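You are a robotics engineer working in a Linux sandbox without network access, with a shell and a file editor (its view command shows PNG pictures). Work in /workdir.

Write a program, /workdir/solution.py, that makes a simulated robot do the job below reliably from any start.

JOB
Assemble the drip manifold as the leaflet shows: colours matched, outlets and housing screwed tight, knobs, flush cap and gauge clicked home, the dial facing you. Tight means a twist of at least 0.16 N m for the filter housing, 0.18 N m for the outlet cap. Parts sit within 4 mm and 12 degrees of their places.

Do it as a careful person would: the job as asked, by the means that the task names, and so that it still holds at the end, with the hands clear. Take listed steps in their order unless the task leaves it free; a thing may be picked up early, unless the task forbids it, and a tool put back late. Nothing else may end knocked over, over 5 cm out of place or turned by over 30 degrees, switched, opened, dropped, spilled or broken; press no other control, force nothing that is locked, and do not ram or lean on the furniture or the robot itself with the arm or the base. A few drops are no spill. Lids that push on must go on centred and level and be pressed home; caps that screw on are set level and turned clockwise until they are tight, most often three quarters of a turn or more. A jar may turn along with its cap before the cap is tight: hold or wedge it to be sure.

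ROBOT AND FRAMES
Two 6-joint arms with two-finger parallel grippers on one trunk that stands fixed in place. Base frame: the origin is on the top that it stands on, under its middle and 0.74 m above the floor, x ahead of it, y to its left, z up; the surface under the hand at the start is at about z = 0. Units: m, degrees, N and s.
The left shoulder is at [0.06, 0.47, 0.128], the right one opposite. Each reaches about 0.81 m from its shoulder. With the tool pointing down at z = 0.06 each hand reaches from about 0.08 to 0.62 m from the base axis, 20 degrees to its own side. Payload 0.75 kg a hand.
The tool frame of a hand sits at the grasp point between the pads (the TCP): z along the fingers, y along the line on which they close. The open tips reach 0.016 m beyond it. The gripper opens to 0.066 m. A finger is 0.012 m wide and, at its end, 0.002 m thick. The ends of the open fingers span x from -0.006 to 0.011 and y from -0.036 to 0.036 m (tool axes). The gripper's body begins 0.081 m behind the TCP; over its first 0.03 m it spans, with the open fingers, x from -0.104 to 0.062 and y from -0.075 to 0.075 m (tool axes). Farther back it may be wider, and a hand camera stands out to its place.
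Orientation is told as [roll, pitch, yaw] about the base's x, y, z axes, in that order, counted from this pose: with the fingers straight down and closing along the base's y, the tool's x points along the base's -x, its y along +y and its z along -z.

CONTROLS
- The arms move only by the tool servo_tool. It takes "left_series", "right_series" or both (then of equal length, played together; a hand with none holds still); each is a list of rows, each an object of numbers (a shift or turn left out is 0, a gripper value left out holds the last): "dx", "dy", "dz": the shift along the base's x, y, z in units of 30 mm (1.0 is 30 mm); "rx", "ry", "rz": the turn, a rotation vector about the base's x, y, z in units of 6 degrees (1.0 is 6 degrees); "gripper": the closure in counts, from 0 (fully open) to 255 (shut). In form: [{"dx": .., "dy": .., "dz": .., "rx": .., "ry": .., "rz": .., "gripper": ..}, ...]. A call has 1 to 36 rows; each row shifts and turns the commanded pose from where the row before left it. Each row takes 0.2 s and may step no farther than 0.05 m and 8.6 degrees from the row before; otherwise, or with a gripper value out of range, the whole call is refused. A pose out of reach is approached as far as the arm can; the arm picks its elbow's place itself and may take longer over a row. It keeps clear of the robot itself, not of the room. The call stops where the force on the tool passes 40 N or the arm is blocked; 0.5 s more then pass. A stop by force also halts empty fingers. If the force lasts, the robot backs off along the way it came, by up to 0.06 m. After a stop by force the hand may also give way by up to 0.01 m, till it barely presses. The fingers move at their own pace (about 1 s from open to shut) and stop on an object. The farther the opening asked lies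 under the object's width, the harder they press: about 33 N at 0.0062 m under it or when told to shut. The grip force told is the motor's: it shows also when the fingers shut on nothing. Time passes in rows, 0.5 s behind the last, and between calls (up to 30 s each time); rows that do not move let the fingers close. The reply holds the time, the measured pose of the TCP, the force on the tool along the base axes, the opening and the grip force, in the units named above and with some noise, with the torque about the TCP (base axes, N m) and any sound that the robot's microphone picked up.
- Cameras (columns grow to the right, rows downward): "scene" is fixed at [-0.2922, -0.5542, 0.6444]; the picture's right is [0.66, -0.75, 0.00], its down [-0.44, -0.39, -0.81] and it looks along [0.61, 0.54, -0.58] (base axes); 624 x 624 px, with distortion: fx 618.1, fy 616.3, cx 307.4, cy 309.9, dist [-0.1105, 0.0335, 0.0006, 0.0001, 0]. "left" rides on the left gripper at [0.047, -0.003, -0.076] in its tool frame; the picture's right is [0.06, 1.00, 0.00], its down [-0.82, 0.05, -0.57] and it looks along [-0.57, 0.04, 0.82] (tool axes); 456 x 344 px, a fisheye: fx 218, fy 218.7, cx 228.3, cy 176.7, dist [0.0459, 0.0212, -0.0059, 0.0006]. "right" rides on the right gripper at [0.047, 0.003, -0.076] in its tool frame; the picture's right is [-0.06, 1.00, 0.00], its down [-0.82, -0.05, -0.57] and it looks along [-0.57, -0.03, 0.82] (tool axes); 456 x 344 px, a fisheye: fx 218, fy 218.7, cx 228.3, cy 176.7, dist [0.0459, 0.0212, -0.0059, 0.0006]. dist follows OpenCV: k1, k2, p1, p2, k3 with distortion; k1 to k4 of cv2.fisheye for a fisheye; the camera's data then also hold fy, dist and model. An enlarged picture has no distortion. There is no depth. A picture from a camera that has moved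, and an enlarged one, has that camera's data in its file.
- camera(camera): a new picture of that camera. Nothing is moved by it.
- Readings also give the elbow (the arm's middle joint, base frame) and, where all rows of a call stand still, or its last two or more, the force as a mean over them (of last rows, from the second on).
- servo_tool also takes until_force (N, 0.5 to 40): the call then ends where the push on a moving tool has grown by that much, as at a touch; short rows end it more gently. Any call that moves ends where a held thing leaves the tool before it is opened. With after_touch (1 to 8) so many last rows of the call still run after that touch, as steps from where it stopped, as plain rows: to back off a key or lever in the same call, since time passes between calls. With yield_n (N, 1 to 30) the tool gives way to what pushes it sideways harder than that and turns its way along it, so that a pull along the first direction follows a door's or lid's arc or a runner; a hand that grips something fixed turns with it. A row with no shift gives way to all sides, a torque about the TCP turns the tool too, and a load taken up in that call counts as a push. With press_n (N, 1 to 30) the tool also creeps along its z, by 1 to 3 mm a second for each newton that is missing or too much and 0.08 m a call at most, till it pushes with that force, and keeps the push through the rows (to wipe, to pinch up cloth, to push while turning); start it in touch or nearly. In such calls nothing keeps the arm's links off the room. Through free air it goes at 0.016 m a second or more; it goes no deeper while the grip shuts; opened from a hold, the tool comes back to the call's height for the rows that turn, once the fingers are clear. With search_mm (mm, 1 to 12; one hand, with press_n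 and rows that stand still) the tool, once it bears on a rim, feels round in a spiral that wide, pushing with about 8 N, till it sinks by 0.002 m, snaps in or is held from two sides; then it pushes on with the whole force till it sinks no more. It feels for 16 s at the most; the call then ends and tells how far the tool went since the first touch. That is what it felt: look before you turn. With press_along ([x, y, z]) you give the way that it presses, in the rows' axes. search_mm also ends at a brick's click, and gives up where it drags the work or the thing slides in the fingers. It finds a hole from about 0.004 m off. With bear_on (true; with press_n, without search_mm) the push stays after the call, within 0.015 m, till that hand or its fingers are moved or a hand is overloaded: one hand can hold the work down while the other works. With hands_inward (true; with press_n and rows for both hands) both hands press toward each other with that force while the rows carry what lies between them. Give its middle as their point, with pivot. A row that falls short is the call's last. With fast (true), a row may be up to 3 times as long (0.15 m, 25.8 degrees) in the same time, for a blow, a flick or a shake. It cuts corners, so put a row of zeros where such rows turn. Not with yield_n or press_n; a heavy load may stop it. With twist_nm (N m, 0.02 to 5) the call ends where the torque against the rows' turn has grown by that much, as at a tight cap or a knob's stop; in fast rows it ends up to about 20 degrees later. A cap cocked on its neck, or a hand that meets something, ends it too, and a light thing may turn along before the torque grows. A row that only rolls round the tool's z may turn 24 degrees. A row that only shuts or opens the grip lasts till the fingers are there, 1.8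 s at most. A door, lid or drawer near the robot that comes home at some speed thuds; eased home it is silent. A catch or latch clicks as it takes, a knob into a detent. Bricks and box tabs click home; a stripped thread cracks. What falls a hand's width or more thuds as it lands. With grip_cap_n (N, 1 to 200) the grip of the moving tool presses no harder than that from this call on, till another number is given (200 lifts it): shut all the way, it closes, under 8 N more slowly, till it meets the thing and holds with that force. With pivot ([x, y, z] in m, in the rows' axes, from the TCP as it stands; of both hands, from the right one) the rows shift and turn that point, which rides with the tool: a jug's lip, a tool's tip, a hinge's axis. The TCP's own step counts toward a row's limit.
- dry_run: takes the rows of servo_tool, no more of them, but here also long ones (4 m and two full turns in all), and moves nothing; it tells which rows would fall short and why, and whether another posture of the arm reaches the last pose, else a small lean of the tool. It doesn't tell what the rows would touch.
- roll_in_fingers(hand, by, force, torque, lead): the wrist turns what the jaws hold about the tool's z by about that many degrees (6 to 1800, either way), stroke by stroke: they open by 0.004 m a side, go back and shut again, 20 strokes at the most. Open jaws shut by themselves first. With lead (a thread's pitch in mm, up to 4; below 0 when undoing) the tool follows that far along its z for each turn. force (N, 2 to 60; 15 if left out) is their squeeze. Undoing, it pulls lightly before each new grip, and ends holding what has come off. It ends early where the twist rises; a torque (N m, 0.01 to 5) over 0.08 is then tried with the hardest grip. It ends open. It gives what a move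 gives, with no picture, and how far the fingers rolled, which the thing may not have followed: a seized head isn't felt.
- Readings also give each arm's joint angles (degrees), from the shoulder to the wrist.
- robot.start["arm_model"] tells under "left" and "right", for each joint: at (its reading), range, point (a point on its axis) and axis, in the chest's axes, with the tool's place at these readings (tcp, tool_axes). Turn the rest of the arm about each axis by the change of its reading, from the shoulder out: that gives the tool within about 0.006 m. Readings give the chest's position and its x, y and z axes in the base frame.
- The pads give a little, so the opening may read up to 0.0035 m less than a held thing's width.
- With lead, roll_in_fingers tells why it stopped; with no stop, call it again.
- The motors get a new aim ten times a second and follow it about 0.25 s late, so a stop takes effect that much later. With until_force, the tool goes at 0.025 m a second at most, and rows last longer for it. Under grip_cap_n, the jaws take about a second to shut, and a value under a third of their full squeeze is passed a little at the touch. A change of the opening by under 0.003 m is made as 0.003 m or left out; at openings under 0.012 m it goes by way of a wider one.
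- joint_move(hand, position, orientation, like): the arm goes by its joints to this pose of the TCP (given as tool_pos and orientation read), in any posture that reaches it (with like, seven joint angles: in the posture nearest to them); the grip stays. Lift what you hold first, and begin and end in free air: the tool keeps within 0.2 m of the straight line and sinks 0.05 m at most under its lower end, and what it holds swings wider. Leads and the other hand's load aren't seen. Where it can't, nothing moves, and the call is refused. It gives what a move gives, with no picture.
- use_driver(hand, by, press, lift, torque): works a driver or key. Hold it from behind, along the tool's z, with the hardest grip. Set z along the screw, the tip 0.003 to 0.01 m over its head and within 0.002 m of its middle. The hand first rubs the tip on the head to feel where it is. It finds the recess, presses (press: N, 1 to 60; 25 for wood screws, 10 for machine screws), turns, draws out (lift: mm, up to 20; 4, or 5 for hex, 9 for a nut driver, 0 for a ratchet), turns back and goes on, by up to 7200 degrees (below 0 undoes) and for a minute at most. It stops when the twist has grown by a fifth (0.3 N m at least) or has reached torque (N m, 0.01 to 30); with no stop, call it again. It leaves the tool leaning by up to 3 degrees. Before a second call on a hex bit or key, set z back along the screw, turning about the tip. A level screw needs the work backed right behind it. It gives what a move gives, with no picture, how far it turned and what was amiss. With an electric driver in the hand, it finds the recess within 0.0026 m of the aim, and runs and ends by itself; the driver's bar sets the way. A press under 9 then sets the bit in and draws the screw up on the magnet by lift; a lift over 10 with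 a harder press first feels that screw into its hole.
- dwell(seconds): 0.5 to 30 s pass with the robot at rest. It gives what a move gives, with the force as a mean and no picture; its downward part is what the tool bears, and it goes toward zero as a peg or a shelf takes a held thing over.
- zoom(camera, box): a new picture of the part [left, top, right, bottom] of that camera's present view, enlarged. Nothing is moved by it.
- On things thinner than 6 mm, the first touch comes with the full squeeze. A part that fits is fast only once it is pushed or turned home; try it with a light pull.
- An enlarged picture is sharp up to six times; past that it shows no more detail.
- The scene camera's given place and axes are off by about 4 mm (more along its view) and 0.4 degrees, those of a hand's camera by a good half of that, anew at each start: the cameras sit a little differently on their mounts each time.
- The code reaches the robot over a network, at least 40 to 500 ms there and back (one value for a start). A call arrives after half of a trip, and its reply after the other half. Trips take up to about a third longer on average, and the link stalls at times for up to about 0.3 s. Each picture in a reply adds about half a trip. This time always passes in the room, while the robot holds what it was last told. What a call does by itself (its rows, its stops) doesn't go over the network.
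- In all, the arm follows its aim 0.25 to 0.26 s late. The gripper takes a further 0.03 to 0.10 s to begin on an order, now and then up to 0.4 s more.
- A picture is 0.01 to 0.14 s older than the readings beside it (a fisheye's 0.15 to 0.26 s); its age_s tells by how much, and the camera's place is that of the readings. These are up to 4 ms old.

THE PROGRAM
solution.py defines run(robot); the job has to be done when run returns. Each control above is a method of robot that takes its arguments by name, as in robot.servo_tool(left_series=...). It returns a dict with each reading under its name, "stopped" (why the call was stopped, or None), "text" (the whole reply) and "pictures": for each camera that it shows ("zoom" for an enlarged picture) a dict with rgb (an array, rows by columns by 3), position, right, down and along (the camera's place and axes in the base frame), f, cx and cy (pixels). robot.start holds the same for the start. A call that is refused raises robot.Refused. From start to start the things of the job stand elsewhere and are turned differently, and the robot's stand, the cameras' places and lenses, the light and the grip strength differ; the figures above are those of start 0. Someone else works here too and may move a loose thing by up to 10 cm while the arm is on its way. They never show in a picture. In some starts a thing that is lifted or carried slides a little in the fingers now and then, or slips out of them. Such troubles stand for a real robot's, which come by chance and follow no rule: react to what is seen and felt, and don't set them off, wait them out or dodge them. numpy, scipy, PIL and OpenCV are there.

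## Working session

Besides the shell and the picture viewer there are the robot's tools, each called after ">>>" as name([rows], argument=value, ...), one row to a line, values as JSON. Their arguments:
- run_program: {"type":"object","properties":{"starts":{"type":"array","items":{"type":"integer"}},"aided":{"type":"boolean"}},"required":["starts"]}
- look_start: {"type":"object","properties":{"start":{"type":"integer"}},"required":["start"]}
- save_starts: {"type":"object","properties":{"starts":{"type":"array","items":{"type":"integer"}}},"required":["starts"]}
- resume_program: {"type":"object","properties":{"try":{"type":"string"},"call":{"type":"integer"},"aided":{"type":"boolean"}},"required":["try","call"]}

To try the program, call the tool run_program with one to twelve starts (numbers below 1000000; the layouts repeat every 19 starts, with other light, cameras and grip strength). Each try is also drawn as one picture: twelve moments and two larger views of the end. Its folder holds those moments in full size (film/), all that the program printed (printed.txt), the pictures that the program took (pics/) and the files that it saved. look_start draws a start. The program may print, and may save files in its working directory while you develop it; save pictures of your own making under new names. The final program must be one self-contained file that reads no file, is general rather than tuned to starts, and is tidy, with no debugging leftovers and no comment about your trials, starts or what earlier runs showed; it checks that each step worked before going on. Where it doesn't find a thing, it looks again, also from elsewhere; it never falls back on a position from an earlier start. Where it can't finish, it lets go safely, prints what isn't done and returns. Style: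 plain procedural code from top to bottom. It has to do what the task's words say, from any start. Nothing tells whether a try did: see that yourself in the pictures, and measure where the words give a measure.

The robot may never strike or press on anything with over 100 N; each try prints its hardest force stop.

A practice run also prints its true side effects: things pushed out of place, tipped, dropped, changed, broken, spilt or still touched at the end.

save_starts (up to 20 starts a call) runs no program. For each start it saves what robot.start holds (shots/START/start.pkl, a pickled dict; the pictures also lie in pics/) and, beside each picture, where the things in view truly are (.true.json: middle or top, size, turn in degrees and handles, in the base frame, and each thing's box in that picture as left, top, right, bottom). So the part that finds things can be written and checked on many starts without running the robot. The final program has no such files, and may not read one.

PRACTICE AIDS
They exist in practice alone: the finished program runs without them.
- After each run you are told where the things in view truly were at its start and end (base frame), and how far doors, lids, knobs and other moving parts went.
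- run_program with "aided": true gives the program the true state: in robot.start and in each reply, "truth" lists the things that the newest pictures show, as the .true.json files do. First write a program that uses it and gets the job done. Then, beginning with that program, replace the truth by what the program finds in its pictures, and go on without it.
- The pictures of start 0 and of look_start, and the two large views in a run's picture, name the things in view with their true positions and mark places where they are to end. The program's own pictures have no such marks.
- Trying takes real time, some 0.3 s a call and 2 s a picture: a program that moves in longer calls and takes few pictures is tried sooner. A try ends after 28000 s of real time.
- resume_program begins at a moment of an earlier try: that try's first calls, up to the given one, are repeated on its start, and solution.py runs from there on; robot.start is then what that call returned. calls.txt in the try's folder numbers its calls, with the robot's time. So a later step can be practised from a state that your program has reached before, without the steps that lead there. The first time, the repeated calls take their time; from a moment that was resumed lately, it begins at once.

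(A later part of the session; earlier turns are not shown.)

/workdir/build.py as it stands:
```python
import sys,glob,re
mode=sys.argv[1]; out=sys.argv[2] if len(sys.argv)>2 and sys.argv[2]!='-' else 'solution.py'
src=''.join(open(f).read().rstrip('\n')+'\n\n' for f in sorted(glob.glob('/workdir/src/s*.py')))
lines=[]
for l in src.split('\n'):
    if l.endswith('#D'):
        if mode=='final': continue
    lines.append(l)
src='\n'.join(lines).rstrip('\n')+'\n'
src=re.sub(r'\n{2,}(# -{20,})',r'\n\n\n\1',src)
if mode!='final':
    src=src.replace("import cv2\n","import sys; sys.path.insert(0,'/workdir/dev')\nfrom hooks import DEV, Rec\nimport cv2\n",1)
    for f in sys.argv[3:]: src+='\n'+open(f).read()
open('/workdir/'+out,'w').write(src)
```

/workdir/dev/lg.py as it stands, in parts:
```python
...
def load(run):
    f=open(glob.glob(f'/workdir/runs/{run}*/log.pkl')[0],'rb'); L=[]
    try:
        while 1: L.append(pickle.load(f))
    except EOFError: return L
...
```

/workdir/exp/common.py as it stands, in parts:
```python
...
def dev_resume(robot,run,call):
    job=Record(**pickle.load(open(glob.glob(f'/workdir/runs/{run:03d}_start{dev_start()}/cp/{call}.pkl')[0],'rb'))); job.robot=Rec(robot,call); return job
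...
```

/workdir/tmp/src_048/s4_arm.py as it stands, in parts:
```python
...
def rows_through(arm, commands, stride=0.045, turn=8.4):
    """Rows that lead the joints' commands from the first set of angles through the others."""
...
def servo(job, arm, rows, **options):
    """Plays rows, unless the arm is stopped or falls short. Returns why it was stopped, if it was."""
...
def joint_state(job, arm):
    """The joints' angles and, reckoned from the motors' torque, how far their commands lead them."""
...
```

>>> resume_program(try="048_start132", call=107, aided=true)

```text
start 132: the program ran to its end; ended at 227 s after 1 calls; force stops 0; side effects: drip knob1 is still touched; picture: runs/051_start132/film.png
truly, at the start (base frame, m): drip manifold middle [0.431, 0.048, 0.039], turned -88.0 degrees; filter screen middle [0.164, 0.278, 0.029], turned 91.0 degrees; flow insert middle [0.217, -0.208, 0.013], turned 138.0 degrees; line marker middle [0.381, -0.311, 0.056], turned -93.0 degrees; flow insert middle [0.204, -0.064, 0.013], turned 171.0 degrees; line marker middle [0.473, -0.317, 0.056], turned -93.0 degrees; flow insert middle [0.164, 0.227, 0.013], turned -26.0 degrees; line marker middle [0.335, -0.309, 0.056], turned -93.0 degrees; flow insert middle [0.167, -0.167, 0.013], turned 70.0 degrees; line marker middle [0.427, -0.314, 0.056], turned -93.0 degrees; filter housing middle [0.39, 0.462, 0.025], turned -75.0 degrees; flush cap middle [0.304, 0.319, 0.008], turned -22.0 degrees; pressure gauge middle [0.144, -0.004, 0.01], turned -105.0 degrees; outlet cap middle [0.283, -0.014, 0.021], turned -117.0 degrees; valve knob middle [0.155, -0.079, 0.008], turned 172.0 degrees; outlet cap middle [0.224, 0.13, 0.021],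 turned 104.0 degrees
truly, at the end (base frame, m): drip manifold middle [0.431, 0.048, 0.039], turned -88.0 degrees; filter screen middle [0.164, 0.278, 0.029], turned 91.0 degrees; flow insert middle [0.217, -0.208, 0.013], turned 138.0 degrees; line marker middle [0.381, -0.311, 0.056], turned -93.0 degrees; flow insert middle [0.204, -0.064, 0.013], turned 171.0 degrees; line marker middle [0.473, -0.317, 0.056], turned -93.0 degrees; flow insert middle [0.164, 0.227, 0.013], turned -26.0 degrees; flow insert middle [0.167, -0.167, 0.013], turned 70.0 degrees; line marker middle [0.427, -0.314, 0.056], turned -93.0 degrees; filter housing middle [0.39, 0.462, 0.025], turned -75.0 degrees; flush cap middle [0.304, 0.319, 0.008], turned -22.0 degrees; pressure gauge middle [0.144, -0.004, 0.01], turned -105.0 degrees; outlet cap middle [0.283, -0.014, 0.021], turned -117.0 degrees; valve knob middle [0.399, 0.005, 0.055], turned 128.0 degrees; outlet cap middle [0.224, 0.13, 0.021], turned 104.0 degrees; valve knob middle [0.396, 0.069, 0.054], turned 39.0 degrees
{'right_tool_pos': [0.392, 0.0069, 0.0709], 'right_orientation': [3.1, -6.5, 16.9], 'right_ft_force': [-5.0, -7.4, 1.6], 'right_wrist_torque': [-0.39, 0.28, 0.02], 'right_opening': 0.0244, 'right_grip_force': 31.0, 'right_elbow': [0.2051, -0.2571, 0.2931]} None
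[('valve knob', None)]
```

>>> resume_program(try="048_start132", call=108, aided=true)

```text
start 132: the program ran to its end; ended at 235 s after 1 calls; force stops 0; side effects: drip knob1 is still touched; picture: runs/052_start132/film.png
truly, at the start (base frame, m): drip manifold middle [0.431, 0.048, 0.039], turned -88.0 degrees; filter screen middle [0.164, 0.278, 0.029], turned 91.0 degrees; flow insert middle [0.217, -0.208, 0.013], turned 138.0 degrees; line marker middle [0.381, -0.311, 0.056], turned -93.0 degrees; flow insert middle [0.204, -0.064, 0.013], turned 171.0 degrees; line marker middle [0.473, -0.317, 0.056], turned -93.0 degrees; flow insert middle [0.164, 0.227, 0.013], turned -26.0 degrees; line marker middle [0.335, -0.309, 0.056], turned -93.0 degrees; flow insert middle [0.167, -0.167, 0.013], turned 70.0 degrees; line marker middle [0.427, -0.314, 0.056], turned -93.0 degrees; filter housing middle [0.39, 0.462, 0.025], turned -75.0 degrees; flush cap middle [0.304, 0.319, 0.008], turned -22.0 degrees; pressure gauge middle [0.144, -0.004, 0.01], turned -105.0 degrees; outlet cap middle [0.283, -0.014, 0.021], turned -117.0 degrees; valve knob middle [0.155, -0.079, 0.008], turned 172.0 degrees; outlet cap middle [0.224, 0.13, 0.021], turned 104.0 degrees
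truly, at the end (base frame, m): drip manifold middle [0.431, 0.048, 0.039], turned -88.0 degrees; filter screen middle [0.164, 0.278, 0.029], turned 91.0 degrees; flow insert middle [0.217, -0.208, 0.013], turned 138.0 degrees; line marker middle [0.381, -0.311, 0.056], turned -93.0 degrees; flow insert middle [0.204, -0.064, 0.013], turned 171.0 degrees; line marker middle [0.473, -0.317, 0.056], turned -93.0 degrees; flow insert middle [0.164, 0.227, 0.013], turned -26.0 degrees; flow insert middle [0.167, -0.167, 0.013], turned 70.0 degrees; line marker middle [0.427, -0.314, 0.056], turned -93.0 degrees; filter housing middle [0.39, 0.462, 0.025], turned -75.0 degrees; flush cap middle [0.304, 0.319, 0.008], turned -22.0 degrees; pressure gauge middle [0.144, -0.004, 0.01], turned -105.0 degrees; outlet cap middle [0.283, -0.014, 0.021], turned -117.0 degrees; valve knob middle [0.398, 0.005, 0.055], turned 128.0 degrees; outlet cap middle [0.224, 0.13, 0.021], turned 104.0 degrees; valve knob middle [0.396, 0.069, 0.054], turned 39.0 degrees
{'right_tool_pos': [0.3917, 0.0072, 0.0662], 'right_orientation': [2.9, -6.2, 16.9], 'right_ft_force': [0.4, 0.1, 3.9], 'right_wrist_torque': [0.14, -0.05, 0.03], 'right_opening': 0.0244, 'right_grip_force': 31.0, 'right_elbow': [0.2061, -0.2561, 0.2911]} None
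[('valve knob', None)]
```

>>> resume_program(try="048_start132", call=111, aided=true)

```text
start 132: the program ran to its end; ended at 241 s after 1 calls; force stops 0; side effects: drip knob1 is still touched; picture: runs/053_start132/film.png
truly, at the start (base frame, m): drip manifold middle [0.431, 0.048, 0.039], turned -88.0 degrees; filter screen middle [0.164, 0.278, 0.029], turned 91.0 degrees; flow insert middle [0.217, -0.208, 0.013], turned 138.0 degrees; line marker middle [0.381, -0.311, 0.056], turned -93.0 degrees; flow insert middle [0.204, -0.064, 0.013], turned 171.0 degrees; line marker middle [0.473, -0.317, 0.056], turned -93.0 degrees; flow insert middle [0.164, 0.227, 0.013], turned -26.0 degrees; line marker middle [0.335, -0.309, 0.056], turned -93.0 degrees; flow insert middle [0.167, -0.167, 0.013], turned 70.0 degrees; line marker middle [0.427, -0.314, 0.056], turned -93.0 degrees; filter housing middle [0.39, 0.462, 0.025], turned -75.0 degrees; flush cap middle [0.304, 0.319, 0.008], turned -22.0 degrees; pressure gauge middle [0.144, -0.004, 0.01], turned -105.0 degrees; outlet cap middle [0.283, -0.014, 0.021], turned -117.0 degrees; valve knob middle [0.155, -0.079, 0.008], turned 172.0 degrees; outlet cap middle [0.224, 0.13, 0.021], turned 104.0 degrees
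truly, at the end (base frame, m): drip manifold middle [0.431, 0.048, 0.039], turned -88.0 degrees; filter screen middle [0.164, 0.278, 0.029], turned 91.0 degrees; flow insert middle [0.217, -0.208, 0.013], turned 138.0 degrees; line marker middle [0.381, -0.311, 0.056], turned -93.0 degrees; flow insert middle [0.204, -0.064, 0.013], turned 171.0 degrees; line marker middle [0.473, -0.317, 0.056], turned -93.0 degrees; flow insert middle [0.164, 0.227, 0.013], turned -26.0 degrees; flow insert middle [0.167, -0.167, 0.013], turned 70.0 degrees; line marker middle [0.427, -0.314, 0.056], turned -93.0 degrees; filter housing middle [0.39, 0.462, 0.025], turned -75.0 degrees; flush cap middle [0.304, 0.319, 0.008], turned -22.0 degrees; pressure gauge middle [0.144, -0.004, 0.01], turned -105.0 degrees; outlet cap middle [0.283, -0.014, 0.021], turned -117.0 degrees; valve knob middle [0.401, 0.009, 0.064], turned 128.0 degrees; outlet cap middle [0.224, 0.13, 0.021], turned 104.0 degrees; valve knob middle [0.397, 0.069, 0.054], turned 39.0 degrees
{'right_tool_pos': [0.3925, 0.0078, 0.0726], 'right_orientation': [3.4, -6.7, 16.7], 'right_ft_force': [-17.5, -24.4, -7.1], 'right_wrist_torque': [0.06, -0.11, 0.01], 'right_opening': 0.0244, 'right_grip_force': 31.0, 'right_elbow': [0.2051, -0.2571, 0.2931]} None
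[('valve knob', None)]
```

```bash
cd /workdir && cat src/s7_move.py; cat > solution.py <<'E'
def run(robot):
    s=robot.start
    print({k:s[k] for k in s if k.startswith('right')}, s.get('stopped'), s['text'][:600])
E
```

```text
# ---------------------------------------------------------------- moving about

# The gripper's rail, its camera, the bracket opposite and the wrist, as boxes in the tool's frame (mm).
HAND_BOXES = [(-25, 25, -75, 75, -105, -81), (30, 62, -12, 12, -95, -68), (-104, -25, -22, 22, -150, -86),
              (-35, 35, -35, 35, -230, -105)]
HAND_BODY = np.array([(x, y, z) for x0, x1, y0, y1, z0, z1 in HAND_BOXES for x in np.linspace(x0, x1, 4)
                      for y in np.linspace(y0, y1, 2 + (y1 - y0) // 20) for z in np.linspace(z0, z1, 3)]) * MM
TIP = 0.016
OVERHEAD = 0.165
RUN_UP = np.array([0.5, 1.2, 1.0, 0.6, 0.8, 0.6]) * DEG
SHOULDER = np.eye(6)[1]


def hand_points(opening):
    """Points on the hand's surface, in the tool's frame."""
    points = [HAND_BODY]
    for hull in FINGER:
        levels = np.array(hull)[::-1]
        z = np.linspace(levels[0, 0], levels[-1, 0], 12)
        width, inner, outer = (np.interp(z, levels[:, 0], column) for column in levels.T[1:])
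        points += [np.c_[x * width, side * (opening / 2 / MM + face), z] * MM
                   for x in (-1, 0, 1) for face in (inner, outer) for side in (-1, 1)]
    return np.vstack(points)


def shape_points(shape):
    """Points on a shape's surface."""
    around = np.arange(8) * np.pi / 4
    ring = np.c_[np.cos(around), np.sin(around)]
    return np.vstack([carry(solid.frame, np.c_[ring if solid.round else ring.round(), np.full(8, z)])
                      for solid in shape for z in (-1, 0, 1)])


def clearance(points, solids, enough=0.012):
    """The least distance between points and solids, as far as it is under what is enough."""
    frames = np.array([solid.frame for solid in solids])
    extent = abs(frames[:, :3, :3]).sum(2) + enough
    near = ((frames[:, :3, 3] + extent > points.min(0)) & (frames[:, :3, 3] - extent < points.max(0))).all(1)
    for number in np.flatnonzero(near):
        halves = norm(frames[number, :3, :3], axis=0)
        local = abs((points - frames[number, :3, 3]) @ (frames[number, :3, :3] / halves))
        beyond = local - halves
        if solids[number].round:
            beyond[:, :2] = (norm(local[:, :2], axis=1) - halves[0])[:, None] * (1, 0) - (0, 1)
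        enough = min(enough, (norm(np.maximum(beyond, 0), axis=1) + np.minimum(beyond.max(1), 0)).min())
    return enough


def obstacles(job, but=None):
    """Everything that stands on the table, except one thing."""
    standing = [thing for thing in job.things if thing is not but and not thing.arm]
    return job.fixtures + solids_of(job, [job.board] + standing)


def grip_row(opening):
    return {'gripper': float(np.clip((0.066 - opening) / 0.00026, 0, 255))}


def set_grip(job, arm, opening):
    """Moves the fingers and tells their opening. A stop by force cancels the order, which is then given again."""
    for _ in range(3):
        if not servo(job, arm, [grip_row(opening)]):
            break
    return job.reply[arm.hand + '_opening']


def within_reach(arm, pose):
    """The pose, drawn in, pushed out or leaned outwards until the arm can take it."""
    outward = unit((pose[:3, 3] - arm.shoulder) * (1, 1, 0))
    for step, (shift, lean) in product(range(40), ((-0.005, 0), (0.005, 0), (0, DEG))):
        tried = moved_to(turned(*np.cross(outward, UP) * lean * step) @ pose, pose[:3, 3] + outward * shift * step)
        if leeway(arm, tried) >= 0:
            return tried
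    return pose


def raised(arm, pose, height):
    return within_reach(arm, shifted(z=height) @ pose)


def overhead(arm, pose):
    """The pose, raised until hand and load pass over everything."""
    points = hand_points(0.066)
    if arm.held:
        points = np.vstack([points, carry(arm.held.pose, shape_points(arm.held.shape))])
    return raised(arm, pose, max(0, OVERHEAD - carry(pose, points)[:, 2].min()))


def upward(arm, pose):
    """Poses on the way from a pose to the height for travelling."""
    top = overhead(arm, pose)
    return [raised(arm, pose, height) for height in np.arange(0.04, top[2, 3] - pose[2, 3] - 0.01, 0.04)] + [top]


def travel(job, arm, goal, opening=None):
    """Goes up, across and down to a pose. The fingers open or close on the way across."""
    job.aim = arm, goal
    for _ in range(3):
        rise, descent = upward(arm, tool_pose(job, arm)), upward(arm, goal)[::-1]
        first, last = joints_for(arm, rise[-1]), joints_for(arm, descent[0])
        shares = np.linspace(0, 1, 2 + int(abs(last - first).max() / (15 * DEG)))[1:-1]
        across = [overhead(arm, pose_for(arm, first + share * (last - first))) for share in shares]
        commands = commands_for(job, arm, [joints_at(job, arm, pose) for pose in rise + across + descent + [goal]])
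        rows = rows_through(arm, commands, 0.049) + STILL
        if opening is not None:
            rows[len(rise)] = dict(rows[len(rise)], **grip_row(opening))
        if servo(job, arm, rows):
            raise Trouble('the %s arm was stopped on its way: %s' % (arm.hand, job.reply['stopped']))
        if not fell_short(job) or is_near(tool_pose(job, arm), goal, 0.025, 10 * DEG):
            return
    raise Trouble('the %s arm cannot get there' % arm.hand)


def approach(job, arm, goal, back=0.02, again=False, stride=0.005):
    """Friction swallows small moves and fast ones scatter. So this one takes a run-up from above and arrives slowly."""
    there = joints_at(job, arm, goal)
    run_up = there - joints_at(job, arm, raised(arm, goal, back))
    run_up = np.where(run_up < -0.3 * RUN_UP, -1, 1) * np.maximum(abs(run_up), RUN_UP)
    lead = joint_state(job, arm)[1] if again else np.where(run_up > 0, PLAY[1], PLAY[0])
    rows = rows_through(arm, commands_for(job, arm, [there - run_up]) + [there - run_up + lead])
    rows.insert(-1, {})
    if servo(job, arm, rows + rows_through(arm, [there - run_up + lead, there + lead], stride) + STILL):
        raise Trouble('the %s hand met something: %s' % (arm.hand, job.reply['stopped']))
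    if fell_short(job) and not is_near(tool_pose(job, arm), goal, 0.008, 5 * DEG):
        raise Trouble('the %s hand cannot get there' % arm.hand)


def dip(job, arm, depth):
    """Lowers the tool a little by the shoulder alone, which keeps it best on its line."""
    joints, lead = joint_state(job, arm)
    angle = depth / norm((tool_pose(job, arm)[:3, 3] - arm.shoulder)[:2]) + max(0, PLAY[1, 1] - lead[1])
    servo(job, arm, rows_through(arm, [joints + lead, joints + lead + SHOULDER * angle], 0.005) + STILL)


def make_way(job, arm):
    """Takes the other arm to its own side."""
    other = job.arms[arm is job.arms[0]]
    if norm(tool_pose(job, other)[:3, 3] - rest_pose(other)[:3, 3]) > 0.05:
        travel(job, other, rest_pose(other))


def rest_pose(arm):
    return pointing((0.31, 0.5 * arm.side, 0.24), 0)
```

>>> resume_program(try="048_start132", call=109)

```text
start 132: the program ran to its end; ended at 238 s after 0 calls; force stops 0; side effects: drip knob1 is still touched; picture: runs/054_start132/film.png
truly, at the start (base frame, m): drip manifold middle [0.431, 0.048, 0.039], turned -88.0 degrees; filter screen middle [0.164, 0.278, 0.029], turned 91.0 degrees; flow insert middle [0.217, -0.208, 0.013], turned 138.0 degrees; line marker middle [0.381, -0.311, 0.056], turned -93.0 degrees; flow insert middle [0.204, -0.064, 0.013], turned 171.0 degrees; line marker middle [0.473, -0.317, 0.056], turned -93.0 degrees; flow insert middle [0.164, 0.227, 0.013], turned -26.0 degrees; line marker middle [0.335, -0.309, 0.056], turned -93.0 degrees; flow insert middle [0.167, -0.167, 0.013], turned 70.0 degrees; line marker middle [0.427, -0.314, 0.056], turned -93.0 degrees; filter housing middle [0.39, 0.462, 0.025], turned -75.0 degrees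; flush cap middle [0.304, 0.319, 0.008], turned -22.0 degrees; pressure gauge middle [0.144, -0.004, 0.01], turned -105.0 degrees; outlet cap middle [0.283, -0.014, 0.021], turned -117.0 degrees; valve knob middle [0.155, -0.079, 0.008], turned 172.0 degrees; outlet cap middle [0.224, 0.13, 0.021], turned 104.0 degrees
truly, at the end (base frame, m): drip manifold middle [0.431, 0.048, 0.039], turned -88.0 degrees; filter screen middle [0.164, 0.278, 0.029], turned 91.0 degrees; flow insert middle [0.217, -0.208, 0.013], turned 138.0 degrees; line marker middle [0.381, -0.311, 0.056], turned -93.0 degrees; flow insert middle [0.204, -0.064, 0.013], turned 171.0 degrees; line marker middle [0.473, -0.317, 0.056], turned -93.0 degrees; flow insert middle [0.164, 0.227, 0.013], turned -26.0 degrees; flow insert middle [0.167, -0.167, 0.013], turned 70.0 degrees; line marker middle [0.427, -0.314, 0.056], turned -93.0 degrees; filter housing middle [0.39, 0.462, 0.025], turned -75.0 degrees; flush cap middle [0.304, 0.319, 0.008], turned -22.0 degrees; pressure gauge middle [0.144, -0.004, 0.01], turned -105.0 degrees; outlet cap middle [0.283, -0.014, 0.021], turned -117.0 degrees; valve knob middle [0.399, 0.006, 0.055], turned 128.0 degrees; outlet cap middle [0.224, 0.13, 0.021], turned 104.0 degrees; valve knob middle [0.396, 0.069, 0.054], turned 39.0 degrees
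{'right_tool_pos': [0.3923, 0.0079, 0.066], 'right_orientation': [3.3, -6.8, 16.8], 'right_ft_force': [9.1, 12.3, 17.8], 'right_mean force': [8.57, 11.79, 15.97], 'right_wrist_torque': [-0.33, 0.29, 0.03], 'right_opening': 0.0244, 'right_grip_force': 30.8, 'right_joint angles': [55.8, 46.3, 0.0, 49.1, -1.7, 77.3, 38.9], 'right_elbow': [0.2051, -0.2572, 0.2922], "right joints allow a turn about the tool's z of": [130.0, -210.0]} None clock: 237.5
left_tool_pos: [0.2957, 0.5122, 0.2335]
left_orientation: [3.8, 3.1, -6.2]
left_ft_force: [2.6, 0.5, -0.3]
left_mean force: [2.24, -0.08, 0.04]
left_wrist_torque: [-0.01, 0.03, 0.05]
left_opening: 0.0659
left_grip_force: 0.2
left_joint angles: [-6.4, -21.3, 0.0, 110.7, -4.4, 92.8, -13.0]
left_elbow: [0.0069, 0.464, 0.4288]
right_tool_pos: [0.3923, 0.0079, 0.066]
right_orientation: [3.3, -6.8, 16.8]
right_ft_force: [9.1, 12.3, 17.8]
right_mean force: [8.57, 11.79, 15.97]
right_wrist_torque: [-0.33, 0.29, 0.03]
right_opening: 0.0244
right_grip_force: 30.8
right_joint angles: [55.8,
```

>>> resume_program(try="048_start132", call=110)

```text
start 132: the program ran to its end; ended at 239 s after 0 calls; force stops 0; side effects: drip knob1 is still touched; picture: runs/055_start132/film.png
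truly, at the start (base frame, m): drip manifold middle [0.431, 0.048, 0.039], turned -88.0 degrees; filter screen middle [0.164, 0.278, 0.029], turned 91.0 degrees; flow insert middle [0.217, -0.208, 0.013], turned 138.0 degrees; line marker middle [0.381, -0.311, 0.056], turned -93.0 degrees; flow insert middle [0.204, -0.064, 0.013], turned 171.0 degrees; line marker middle [0.473, -0.317, 0.056], turned -93.0 degrees; flow insert middle [0.164, 0.227, 0.013], turned -26.0 degrees; line marker middle [0.335, -0.309, 0.056], turned -93.0 degrees; flow insert middle [0.167, -0.167, 0.013], turned 70.0 degrees; line marker middle [0.427, -0.314, 0.056], turned -93.0 degrees; filter housing middle [0.39, 0.462, 0.025], turned -75.0 degrees; flush cap middle [0.304, 0.319, 0.008], turned -22.0 degrees; pressure gauge middle [0.144, -0.004, 0.01], turned -105.0 degrees; outlet cap middle [0.283, -0.014, 0.021], turned -117.0 degrees; valve knob middle [0.155, -0.079, 0.008], turned 172.0 degrees; outlet cap middle [0.224, 0.13, 0.021], turned 104.0 degrees
truly, at the end (base frame, m): drip manifold middle [0.431, 0.048, 0.039], turned -88.0 degrees; filter screen middle [0.164, 0.278, 0.029], turned 91.0 degrees; flow insert middle [0.217, -0.208, 0.013], turned 138.0 degrees; line marker middle [0.381, -0.311, 0.056], turned -93.0 degrees; flow insert middle [0.204, -0.064, 0.013], turned 171.0 degrees; line marker middle [0.473, -0.317, 0.056], turned -93.0 degrees; flow insert middle [0.164, 0.227, 0.013], turned -26.0 degrees; flow insert middle [0.167, -0.167, 0.013], turned 70.0 degrees; line marker middle [0.427, -0.314, 0.056], turned -93.0 degrees; filter housing middle [0.39, 0.462, 0.025], turned -75.0 degrees; flush cap middle [0.304, 0.319, 0.008], turned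 -22.0 degrees; pressure gauge middle [0.144, -0.004, 0.01], turned -105.0 degrees; outlet cap middle [0.283, -0.014, 0.021], turned -117.0 degrees; valve knob middle [0.399, 0.006, 0.055], turned 128.0 degrees; outlet cap middle [0.224, 0.13, 0.021], turned 104.0 degrees; valve knob middle [0.396, 0.069, 0.054], turned 39.0 degrees
{'right_tool_pos': [0.3925, 0.0078, 0.0663], 'right_orientation': [3.4, -6.8, 16.8], 'right_ft_force': [0.9, 1.4, 2.3], 'right_wrist_torque': [-0.31, 0.18, 0.01], 'right_opening': 0.0244, 'right_grip_force': 31.0, 'right_joint angles': [55.7, 46.2, 0.0, 49.1, -1.6, 77.3, 38.9], 'right_elbow': [0.2051, -0.2571, 0.2931], "right joints allow a turn about the tool's z of": [130.0, -210.0]} None clock: 238.6
left_tool_pos: [0.2957, 0.5122, 0.2336]
left_orientation: [3.8, 3.1, -6.2]
left_ft_force: [2.5, 0.5, -0.3]
left_wrist_torque: [-0.01, 0.0, 0.02]
left_opening: 0.0659
left_grip_force: 0.1
left_joint angles: [-6.4, -21.3, 0.0, 110.7, -4.4, 92.8, -13.0]
left_elbow: [0.007, 0.4641, 0.4288]
right_tool_pos: [0.3925, 0.0078, 0.0663]
right_orientation: [3.4, -6.8, 16.8]
right_ft_force: [0.9, 1.4, 2.3]
right_wrist_torque: [-0.31, 0.18, 0.01]
right_opening: 0.0244
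right_grip_force: 31.0
right_joint angles: [55.7, 46.2, 0.0, 49.1, -1.6, 77.3, 38.9]
right_elbow: [0.2051, -0.2571, 0.2931]
righ
```

```bash
cd /workdir && cat src/s4_arm.py; grep -n "relax" src/*.py
```

```text
# ---------------------------------------------------------------- the arms

GIVE = np.array([0.45, 0.455, 0.4, 1.3, 0.8, 2.5]) * DEG         # how far each joint trails its command, per N m
PLAY = GIVE * [[-0.25, -2.5, -1.7, -0.11, -0.33, -0.04], [0.3, 1.7, 1.4, 0.11, 0.35, 0.04]]      # by friction alone
LOWEST = np.array([-170, -80, 20, -150, 18, -168]) * DEG         # joint angles as joints_for counts them
HIGHEST = np.array([170, 76, 160, 150, 118, 168]) * DEG
STILL = [{}]


def tool_reading(reply, hand):
    pose = shifted(*reply[hand + '_tool_pos'])
    pose[:3, :3] = Rotation.from_euler('xyz', reply[hand + '_orientation'], degrees=True).as_matrix() * (-1, 1, -1)
    return pose


def camera_reading(pic):
    pose = shifted(*pic['position'])
    pose[:3, :3] = Rotation.from_matrix(np.array([pic['right'], pic['down'], pic['along']]).T).as_matrix()
    return pose


def new_arm(start, hand):
    model, lens = start['arm_model'][hand], dict(start['pictures'][hand])
    shoulder, elbow, wrist = (np.array(model['point'][joint]) for joint in (1, 3, 5))
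    lens['size'] = lens.pop('rgb').shape[1::-1]
    return Record(
        hand=hand, side=np.sign(shoulder[1]), shoulder=shoulder + start['chest position'], lens=lens,
        lengths=(norm(elbow - shoulder), norm(wrist - elbow), norm(model['tcp'] - wrist)),
        mount=inv(tool_reading(start, hand)) @ camera_reading(lens), errors=3 + 21 * HANDS.index(hand),
        held=None, grasp=np.eye(4), width=0.055, gain=np.ones(3), failed=[])


def pose_for(arm, joints):
    upper, fore, hand = arm.lengths
    elbow = shifted(*arm.shoulder) @ turned(z=joints[0]) @ turned(y=joints[1]) @ shifted(z=upper)
    wrist = elbow @ turned(y=joints[2]) @ shifted(z=fore)
    return wrist @ turned(z=joints[3]) @ turned(y=joints[4]) @ turned(z=joints[5]) @ shifted(z=hand)


def joints_for(arm, pose):
    """Waist, shoulder, elbow, forearm roll, wrist pitch and wrist roll. Out of reach, the elbow is straight."""
    upper, fore, hand = arm.lengths
    wrist = pose[:3, 3] - hand * pose[:3, 2] - arm.shoulder
    elbow = np.arccos(np.clip((wrist @ wrist - upper ** 2 - fore ** 2) / (2 * upper * fore), -1, 1))
    shoulder = np.arctan2(norm(wrist[:2]), wrist[2]) - np.arctan2(fore * np.sin(elbow), upper + fore * np.cos(elbow))
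    rest = (inv(turned(z=heading(wrist)) @ turned(y=shoulder + elbow)) @ pose)[:3, :3]
    return np.array([heading(wrist), shoulder, elbow, heading(rest[:, 2]), np.arccos(np.clip(rest[2, 2], -1, 1)),
                     np.arctan2(rest[2, 1], -rest[2, 0])])


def leeway(arm, pose):
    """How far the joints are from their limits. Below zero, the pose is out of reach."""
    joints = joints_for(arm, pose)
    return min((joints - LOWEST).min(), (HIGHEST - joints).min())


# The readings are off. A Kalman filter holds the manifold's x, y and yaw and, for each arm, the offsets of its joints
# (6), of its base (3), of its camera (6) and a rest that changes as the arm moves (6).
ARM_DOUBT = np.r_[np.array([1, 0.6, 0.8, 2.5, 2, 3]) * DEG, 0.7 * MM, 0.7 * MM, 3 * MM,
                  2 * MM, 2 * MM, 3 * MM, np.full(3, 0.25 * DEG), np.full(3, 0.6 * MM), np.full(3, 0.15 * DEG)]


def true_tool(arm, reading, errors):
    own = errors[arm.errors:]
    return shifted(*own[6:9]) @ pose_for(arm, joints_for(arm, reading) + own[:6]) @ from_twist(own[15:21])


def true_mount(arm, errors):
    return arm.mount @ from_twist(errors[arm.errors + 9:arm.errors + 15])


def true_board(errors):
    return shifted(*errors[:2]) @ turned(z=errors[2])


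def tool_pose(job, arm):
    return true_tool(arm, tool_reading(job.reply, arm.hand), job.errors)


def reading_for(job, arm, pose):
    own = job.errors[arm.errors:]
    return pose_for(arm, joints_for(arm, shifted(*-own[6:9]) @ pose @ inv(from_twist(own[15:21]))) - own[:6])


def note_reply(job, reply):
    """Keeps the newest readings. The passing part of an arm's error fades with the way that it has gone."""
    for arm in job.arms:
        way = difference(tool_reading(reply, arm.hand), tool_reading(job.reply, arm.hand))
        fade = np.ones(len(job.errors))
        passing = slice(arm.errors + 15, arm.errors + 21)
        fade[passing] = np.exp(-norm(way[:3]) / 0.15 - norm(way[3:]) / 1.0)
        job.errors *= fade
        job.doubt *= np.outer(fade, fade)
        job.doubt[passing, passing] += np.diag((1 - fade[passing] ** 2) * ARM_DOUBT[15:] ** 2)
    job.reply = reply


def row_of(step):
    return dict(zip(('dx', 'dy', 'dz', 'rx', 'ry', 'rz'), map(float, np.r_[step[:3] / 0.03, step[3:] / (6 * DEG)])))


def against_sag(arm, joints):
    """The pose to command so that the arm's own weight leaves the joints at these angles."""
    outward = pose_for(arm, joints)[:2, 2] @ (np.cos(joints[0]), np.sin(joints[0]))
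    elbow = 0.47 * np.sin(joints[1] + joints[2]) + 0.3 * outward
    return pose_for(arm, joints - np.array([0, 0.84 * np.sin(joints[1]) + elbow, elbow, 0, 0, 0]) * DEG)


def rows_through(arm, commands, stride=0.045, turn=8.4):
    """Rows that lead the joints' commands from the first set of angles through the others."""
    rows, poses = [], [against_sag(arm, command) for command in commands]
    for here, there in zip(poses, poses[1:]):
        step = difference(there, here)
        count = int(np.ceil(max(norm(step[:3]) / stride, norm(step[3:]) / (turn * DEG), 1e-6)))
        rows += [row_of(step / count)] * count
    return rows


def fell_short(job):
    return 'out of reach' in job.reply['text']


def servo(job, arm, rows, **options):
    """Plays rows, unless the arm is stopped or falls short. Returns why it was stopped, if it was."""
    for first in range(0, len(rows), 36):
        try:
            note_reply(job, job.robot.servo_tool(**{arm.hand + '_series': rows[first:first + 36]}, **options))
        except job.robot.Refused as refusal:
            raise Trouble('a move was refused: %s' % refusal)
        job.heard += job.reply.get('heard', '')
        if job.reply['stopped'] or job.reply.get('heard') or fell_short(job):  #D
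            DEV.log('   reply:', job.reply['stopped'], '| heard', job.reply.get('heard'), [v for k, v in job.reply.items() if 'out of reach' in k])  #D
        if arm.held and 'left the tool' in (job.reply['stopped'] or ''):
            raise Trouble('the %s left the fingers' % arm.held.kind)
        if job.reply['stopped'] or fell_short(job):
            break
    return job.reply['stopped']


def joints_at(job, arm, pose):
    return joints_for(arm, reading_for(job, arm, pose))


def joint_state(job, arm):
    """The joints' angles and, reckoned from the motors' torque, how far their commands lead them."""
    joints = joints_for(arm, tool_reading(job.reply, arm.hand))
    wrists = [pose_for(arm, joints + step) @ shifted(z=-arm.lengths[2]) for step in np.eye(7, 6, -1) * 1e-6]
    slopes = np.array([difference(wrist, wrists[0]) for wrist in wrists[1:]]) / 1e-6
    force = job.reply.get(arm.hand + '_mean force', job.reply[arm.hand + '_ft_force'])
    lead = -GIVE * (slopes @ np.r_[force, job.reply[arm.hand + '_wrist_torque']])
    return joints, 0.4 * lead + 0.6 * np.clip(lead, *PLAY)


def commands_for(job, arm, path):
    """The present command, and those that take the joints along a path in spite of their friction."""
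    here, lead = joint_state(job, arm)
    commands = [here + lead]
    for there in path:
        here, lead = there, np.clip(lead + 6 * (there - here), *PLAY)
        commands.append(there + lead)
    return commands


def follow(job, arm, poses, stride=0.045, **options):
    commands = commands_for(job, arm, [joints_at(job, arm, pose) for pose in poses])
    return servo(job, arm, rows_through(arm, commands, stride) + STILL, **options)


def relax(job, arm):
    """Takes the command back to where the arm is, so that it presses no more."""
    joints, lead = joint_state(job, arm)
    servo(job, arm, rows_through(arm, [joints + lead, joints]))
src/s4_arm.py:170:def relax(job, arm):
src/s9_handle.py:193:        relax(job, arm)
src/s9_handle.py:207:    relax(job, arm)
src/s9_handle.py:319:        relax(job, arm)
src/s9_handle.py:344:    relax(job, arm)
src/sb_run.py:184:            relax(job, arm)
```

```bash
cd /workdir && ls runs/049_start132/cp; cat > exp/e20.py <<'E'
def run(robot):
    job=dev_resume(robot,49,98); job.reply=robot.start; arm=job.arms[1]
    def show(t):
        r=job.reply; j,l=joint_state(job,arm)
        print(t,r['right_tool_pos'],r['right_orientation'],r['right_ft_force'],r.get('right_mean force'),r['right_wrist_torque'],np.round(j/DEG,2),np.round(l/DEG,2),r['stopped'])
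    show('start')
    for k in range(3):
        joints, lead = joint_state(job, arm); rows=rows_through(arm,[joints+lead,joints]); print([{a:round(b*(30 if a[0]=='d' else 6),2) for a,b in r.items()} for r in rows])
        servo(job,arm,rows); show('relaxed')
    print(job.reply['text'])
E
python build.py dev solution.py exp/common.py exp/e20.py
```

```text
56.pkl
68.pkl
88.pkl
98.pkl
```

>>> resume_program(try="048_start132", call=109)

```text
start 132: the program ran to its end; ended at 241 s after 3 calls; force stops 0; side effects: drip knob1 is still touched; picture: runs/056_start132/film.png
truly, at the start (base frame, m): drip manifold middle [0.431, 0.048, 0.039], turned -88.0 degrees; filter screen middle [0.164, 0.278, 0.029], turned 91.0 degrees; flow insert middle [0.217, -0.208, 0.013], turned 138.0 degrees; line marker middle [0.381, -0.311, 0.056], turned -93.0 degrees; flow insert middle [0.204, -0.064, 0.013], turned 171.0 degrees; line marker middle [0.473, -0.317, 0.056], turned -93.0 degrees; flow insert middle [0.164, 0.227, 0.013], turned -26.0 degrees; line marker middle [0.335, -0.309, 0.056], turned -93.0 degrees; flow insert middle [0.167, -0.167, 0.013], turned 70.0 degrees; line marker middle [0.427, -0.314, 0.056], turned -93.0 degrees; filter housing middle [0.39, 0.462, 0.025], turned -75.0 degrees; flush cap middle [0.304, 0.319, 0.008], turned -22.0 degrees; pressure gauge middle [0.144, -0.004, 0.01], turned -105.0 degrees; outlet cap middle [0.283, -0.014, 0.021], turned -117.0 degrees; valve knob middle [0.155, -0.079, 0.008], turned 172.0 degrees; outlet cap middle [0.224, 0.13, 0.021], turned 104.0 degrees
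truly, at the end (base frame, m): drip manifold middle [0.431, 0.048, 0.039], turned -88.0 degrees; filter screen middle [0.164, 0.278, 0.029], turned 91.0 degrees; flow insert middle [0.217, -0.208, 0.013], turned 138.0 degrees; line marker middle [0.381, -0.311, 0.056], turned -93.0 degrees; flow insert middle [0.204, -0.064, 0.013], turned 171.0 degrees; line marker middle [0.473, -0.317, 0.056], turned -93.0 degrees; flow insert middle [0.164, 0.227, 0.013], turned -26.0 degrees; flow insert middle [0.167, -0.167, 0.013], turned 70.0 degrees; line marker middle [0.427, -0.314, 0.056], turned -93.0 degrees; filter housing middle [0.39, 0.462, 0.025], turned -75.0 degrees; flush cap middle [0.304, 0.319, 0.008], turned -22.0 degrees; pressure gauge middle [0.144, -0.004, 0.01], turned -105.0 degrees; outlet cap middle [0.283, -0.014, 0.021], turned -117.0 degrees; valve knob middle [0.399, 0.006, 0.055], turned 128.0 degrees; outlet cap middle [0.224, 0.13, 0.021], turned 104.0 degrees; valve knob middle [0.396, 0.069, 0.054], turned 39.0 degrees
start [0.3923, 0.0079, 0.066] [3.3, -6.8, 16.8] [9.1, 12.3, 17.8] [8.57, 11.79, 15.97] [-0.33, 0.29, 0.03] [55.76 57.51 37.91 -1.74 77.22 39.04] [ 0.1   1.64  1.1  -0.07 -0.3   0.09] None
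[{'dx': 3.46, 'dy': 3.67, 'dz': 22.91, 'rx': 2.06, 'ry': -1.34, 'rz': -0.03}]
relaxed [0.3925, 0.008, 0.0687] [3.4, -6.7, 16.8] [2.7, 1.4, 4.0] None [-0.35, 0.23, -0.01] [55.7  57.51 37.38 -1.58 77.76 38.94] [ 0.23  0.65  0.34  0.01 -0.29  0.01] None
[{'dx': 2.41, 'dy': -0.65, 'dz': 8.49, 'rx': 0.58, 'ry': -0.4, 'rz': -0.23}]
relaxed [0.3926, 0.0078, 0.0687] [3.4, -6.7, 16.7] [-12.0, -16.4, -6.5] None [0.19, -0.16, 0.03] [55.69 57.48 37.44 -1.59 77.73 39.03] [-0.14 -0.25 -0.76  0.04  0.2   0.07] None
[{'dx': -2.39, 'dy': -1.17, 'dz': -6.96, 'rx': -0.71, 'ry': 0.43, 'rz': 0.21}]
relaxed [0.3924, 0.0077, 0.0664] [3.5, -6.8, 16.7] [11.5, 16.7, 7.9] None [-0.37, 0.13, -0.02] [55.69 57.34 38.16 -1.58 77.02 39.04] [ 0.03  0.57  0.75  0.13 -0.28  0.01] None
clock: 241.2
left_tool_pos: [0.2956, 0.5122, 0.2336]
left_orientation: [3.9, 3.1, -6.2]
left_ft_force: [1.1, 0.1, 0.3]
left_wrist_torque: [-0.02, 0.04, 0.03]
left_opening: 0.0659
left_grip_force: 0.1
left_joint angles: [-6.4, -21.3, 0.0, 110.7, -4.5, 92.8, -13.0]
left_elbow: [0.0069, 0.464, 0.4288]
right_tool_pos: [0.3924, 0.0077, 0.0664]
right_orientation: [3.5, -6.8, 16.7]
right_ft_force: [11.5, 16.7, 7.9]
right_wrist_torque: [-0.37, 0.13, -0.02]
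right_opening: 0.0244
right_grip_force: 30.9
right_joint angles: [55.7, 46.2, 0.0, 49.3, -1.6, 77.2, 39.0]
right_elbow: [0.2052, -0.2568, 0.2931]
right joints allow a turn about the tool's z of: [130.0, -210.0]
chest position: [-0.0002, -0.0002, 0.128]
chest axes: [[1.0, 0.0, 0.0001], [0.0, 1.0, 0.0], [-0.0001, 0.0, 1.0]]
```

```bash
cd /workdir && ls runs/043_start*/ | head -30; ls -d runs/04[0-3]_* | tr '\n' ' '; grep -n "class Rec" -A45 solution.py | head -120
```

```text
runs/043_start100/:
calls.txt
cases
cp
dev.txt
film
film.png
log.pkl
ov
pics
printed.txt
solution.py

runs/043_start101/:
calls.txt
cases
cp
dev.txt
film
film.png
log.pkl
ov
pics
printed.txt
solution.py

runs/043_start102/:
calls.txt
cases
cp
runs/040_start59 runs/041_start74 runs/041_start75 runs/041_start76 runs/041_start77 runs/041_start78 runs/041_start79 runs/041_start80 runs/041_start81 runs/041_start82 runs/041_start83 runs/041_start84 runs/041_start85 runs/042_start76 runs/042_start80 runs/042_start86 runs/042_start87 runs/042_start88 runs/042_start89 runs/042_start90 runs/042_start91 runs/043_start100 runs/043_start101 runs/043_start102 runs/043_start110 runs/043_start92 runs/043_start93 runs/043_start94 runs/043_start95 runs/043_start96 runs/043_start97 runs/043_start98 runs/043_start99 29:class Record:
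30-    """Named values."""
31-
32-    def __init__(self, **values):
33-        vars(self).update(values)
34-
35-
36-# ---------------------------------------------------------------- poses
37-
38-def unit(v):
39-    v = np.asarray(v, float)
40-    return v / (norm(v, axis=-1, keepdims=True) + 1e-15)
41-
42-
43-def shifted(x=0.0, y=0.0, z=0.0):
44-    pose = np.eye(4)
45-    pose[:3, 3] = x, y, z
46-    return pose
47-
48-
49-def turned(x=0.0, y=0.0, z=0.0):
50-    """The turn by a rotation vector."""
51-    pose = np.eye(4)
52-    pose[:3, :3] = cv2.Rodrigues(np.array([x, y, z], float))[0]
53-    return pose
54-
55-
56-def from_twist(twist):
57-    return shifted(*twist[:3]) @ turned(*twist[3:])
58-
59-
60-def to_twist(pose):
61-    return np.r_[pose[:3, 3], Rotation.from_matrix(pose[:3, :3]).as_rotvec()]
62-
63-
64-def difference(goal, pose):
65-    """Shift and turn, along the base's axes, that take pose to goal."""
66-    return np.r_[goal[:3, 3] - pose[:3, 3], Rotation.from_matrix(goal[:3, :3] @ pose[:3, :3].T).as_rotvec()]
67-
68-
69-def is_near(pose, other, distance, angle):
70-    way = difference(pose, other)
71-    return norm(way[:3]) < distance and norm(way[3:]) < angle
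72-
73-
74-def carry(pose, points):
```

```bash
cd /workdir && cat build.py; ls src; python - <<'E'
import pickle
f=open('runs/043_start100/log.pkl','rb')
L=[]
try:
    while True: L.append(pickle.load(f))
except EOFError: pass
print(len(L), type(L[0]))
x=L[0] if len(L)>1 else L[0][0]
print(str(L[75] if len(L)>1 else L[0][75])[:1500])
E
```

```text
import sys,glob,re
mode=sys.argv[1]; out=sys.argv[2] if len(sys.argv)>2 and sys.argv[2]!='-' else 'solution.py'
src=''.join(open(f).read().rstrip('\n')+'\n\n' for f in sorted(glob.glob('/workdir/src/s*.py')))
lines=[]
for l in src.split('\n'):
    if l.endswith('#D'):
        if mode=='final': continue
    lines.append(l)
src='\n'.join(lines).rstrip('\n')+'\n'
src=re.sub(r'\n{2,}(# -{20,})',r'\n\n\n\1',src)
if mode!='final':
    src=src.replace("import cv2\n","import sys; sys.path.insert(0,'/workdir/dev')\nfrom hooks import DEV, Rec\nimport cv2\n",1)
    for f in sys.argv[3:]: src+='\n'+open(f).read()
open('/workdir/'+out,'w').write(src)
s1_math.py
s2_vision.py
s3_shapes.py
s4_arm.py
s5_sight.py
s6_find.py
s7_move.py
s8_plan.py
s9_handle.py
sa_survey.py
sb_run.py
851 <class 'tuple'>
('servo_tool', {'left_series': [{'dx': -0.06334465157304403, 'dy': 0.03786795448515179, 'dz': 0.030182562608517077, 'rx': -0.01577013861989844, 'ry': 0.00903209416317801, 'rz': -0.002191240169572827}]}, {'stopped': None, 'text': "clock: 156.5\nleft_tool_pos: [0.3835, 0.0769, 0.0677]\nleft_orientation: [0.9, -0.8, -2.6]\nleft_ft_force: [2.4, -3.0, 1.3]\nleft_wrist_torque: [0.05, 0.15, 0.0]\nleft_opening: 0.0246\nleft_grip_force: 33.4\nleft_joint angles: [51.0, 34.5, 0.0, 69.9, -1.2, 75.8, 48.7]\nleft_elbow: [0.198, 0.2999, 0.342]\nright_tool_pos: [0.3086, -0.4993, 0.2367]\nright_orientation: [0.1, -1.1, 0.6]\nright_ft_force: [3.4, -0.1, -0.3]\nright_wrist_torque: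 [0.0, -0.01, -0.02]\nright_opening: 0.0659\nright_grip_force: 0.0\nright_joint angles: [-7.0, -21.2, 0.0, 109.8, 0.3, 90.4, -7.6]\nright_elbow: [0.0072, -0.4639, 0.429]\nleft joints allow a turn about the tool's z of: [220.0, -120.0]\nchest position: [0.0, -0.0001, 0.1279]\nchest axes: [[1.0, 0.0, 0.0], [0.0, 1.0, 0.0], [0.0, 0.0, 1.0]]", 'clock': 156.5, 'left_tool_pos': [0.3835, 0.0769, 0.0677], 'left_orientation': [0.9, -0.8, -2.6], 'left_ft_force': [2.4, -3.0, 1.3], 'left_wrist_torque': [0.05, 0.15, 0.0], 'left_opening': 0.0246, 'left_grip_force': 33.4, 'left_joint angles': [51.0, 34.5, 0.0, 69.9, -1.2, 75.8, 48.7], 'left_elbow': [0.198, 0.2999, 0.342], 'right_tool_pos': [0.3086, -0.4993, 0.2367], 'right_orientation': [0.1, -1.1, 0.6], 'right_ft_force': [3.4, -0.1, -0.3], 'right_wrist_torque': [0.0, -0.01, -0.02], 
```

```bash
cd /workdir && cat > tmp/t78.py <<'E'
import pickle,glob,numpy as np
def load(d):
    f=open(d+'/log.pkl','rb'); L=[]
    try:
        while True: L.append(pickle.load(f))
    except EOFError: pass
    return L
rows=[];other=[]
for d in sorted(glob.glob('runs/04[123]_start*')):
    try: L=load(d)
    except FileNotFoundError: continue
    for i,(n,a,r) in enumerate(L):
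        if n!='servo_tool' or not isinstance(r,dict): continue
        h='left' if 'left_series' in a else 'right'
        s=a[h+'_series']
        if len(s)==1 and set(s[0])=={'gripper'} and i>3 and L[i-1][2].get(h+'_grip_force',0)>15 and s[0]['gripper']<250:
            z=[L[k][2][h+'_tool_pos'][2]*1000 for k in (i-3,i-2,i-1,i)]
            w=L[i-1][2][h+'_opening']*1000
            pr=L[i-3][1].get('press_n')
            (rows if pr else other).append((d[5:],i,pr or 0,w,z[1]-z[0],z[2]-z[1],z[3]-z[2]))
R=np.array([r[2:] for r in rows])
for name,m in (('knob',R[:,0]==12),('rest',R[:,0]>12)):
    X=R[m]; print(name,len(X))
    for lab,v in (('relax1',X[:,2]),('relax2',X[:,3]),('both',X[:,2]+X[:,3]),('open',X[:,4])):
        print(' ',lab,np.round(np.percentile(v,[0,10,50,75,90,97,100]),1))
for r in rows:
    if r[4]+r[5]>3.5: print(r[:3],np.round(r[3:],1))
O=np.array([r[2:] for r in other])
for lo,hi in ((0,8),(8,20.5),(20.5,25.5),(25.5,30),(30,40),(40,66)):
    X=O[(O[:,1]>=lo)&(O[:,1]<hi)]
    if len(X): print(lo,hi,len(X),'relax',np.round(np.percentile(X[:,3],[0,10,50,75,90,97,100]),1),'open',np.round(np.percentile(X[:,4],[0,10,50,75,90,97,100]),1))
E
python tmp/t78.py
```

```text
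Traceback (most recent call last):
  File "/workdir/tmp/t78.py", line 17, in <module>
    z=[L[k][2][h+'_tool_pos'][2]*1000 for k in (i-3,i-2,i-1,i)]
       ~~~~~~~^^^^^^^^^^^^^^^
KeyError: 'right_tool_pos'
```

```bash
cd /workdir && sed -i "s/^    for i,(n,a,r) in enumerate(L):/    L=[x for x in L if x[0]=='servo_tool' and isinstance(x[2],dict) and 'clock' in x[2]]\n    for i,(n,a,r) in enumerate(L):/" tmp/t78.py && python tmp/t78.py
```

```text
knob 80
  relax1 [-0.2  0.1  0.3  0.6  1.9  2.7  3.7]
  relax2 [-1.2 -0.2  0.1  0.3  0.5  0.9  1.5]
  both [-0.2  0.1  0.5  0.9  1.8  2.8  4.5]
  open [-2.9 -0.5  0.2  0.4  1.3  2.5  3.1]
rest 62
  relax1 [-8.9 -8.5 -2.7  0.1  0.2  0.3  0.5]
  relax2 [-2.4 -0.4  0.   0.1  0.4  1.2 21.3]
  both [-9.9 -8.7 -2.8  0.1  0.4  1.4 21.8]
  open [-1.2 -0.1  0.4  1.8  2.6  3.3  4.6]
('041_start76', 124, 26) [24.1  0.5 21.3  2.2]
('043_start110', 69, 12) [24.8  3.7  0.8  3.1]
0 8 93 relax [-3.8 -0.6  0.   0.4  1.4  3.   4.3] open [-3.2 -1.5 -0.1  0.2  0.9  2.   3.4]
8 20.5 31 relax [-1.4 -0.2  0.   0.1  0.2  1.4  3.7] open [-0.7 -0.2  0.1  0.2  0.5  3.4  4.2]
20.5 25.5 155 relax [-1.2 -0.1  0.2  0.8  2.3  3.3  6.3] open [-3.2 -0.2  0.1  0.3  0.6  1.1  2.6]
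25.5 30 3 relax [0.2 0.2 0.3 0.4 0.4 0.4 0.4] open [1.2 1.3 1.7 2.4 2.9 3.1 3.2]
30 40 707 relax [-0.7 -0.1  0.   0.1  0.1  0.2  8. ] open [-3.  -0.2  0.2  0.7  1.8  3.2  6.7]
40 66 155 relax [-1.5 -0.2  0.   0.1  0.2  0.7  1.3] open [-3.5 -1.5  0.   0.2  0.5  0.9  2.1]
```

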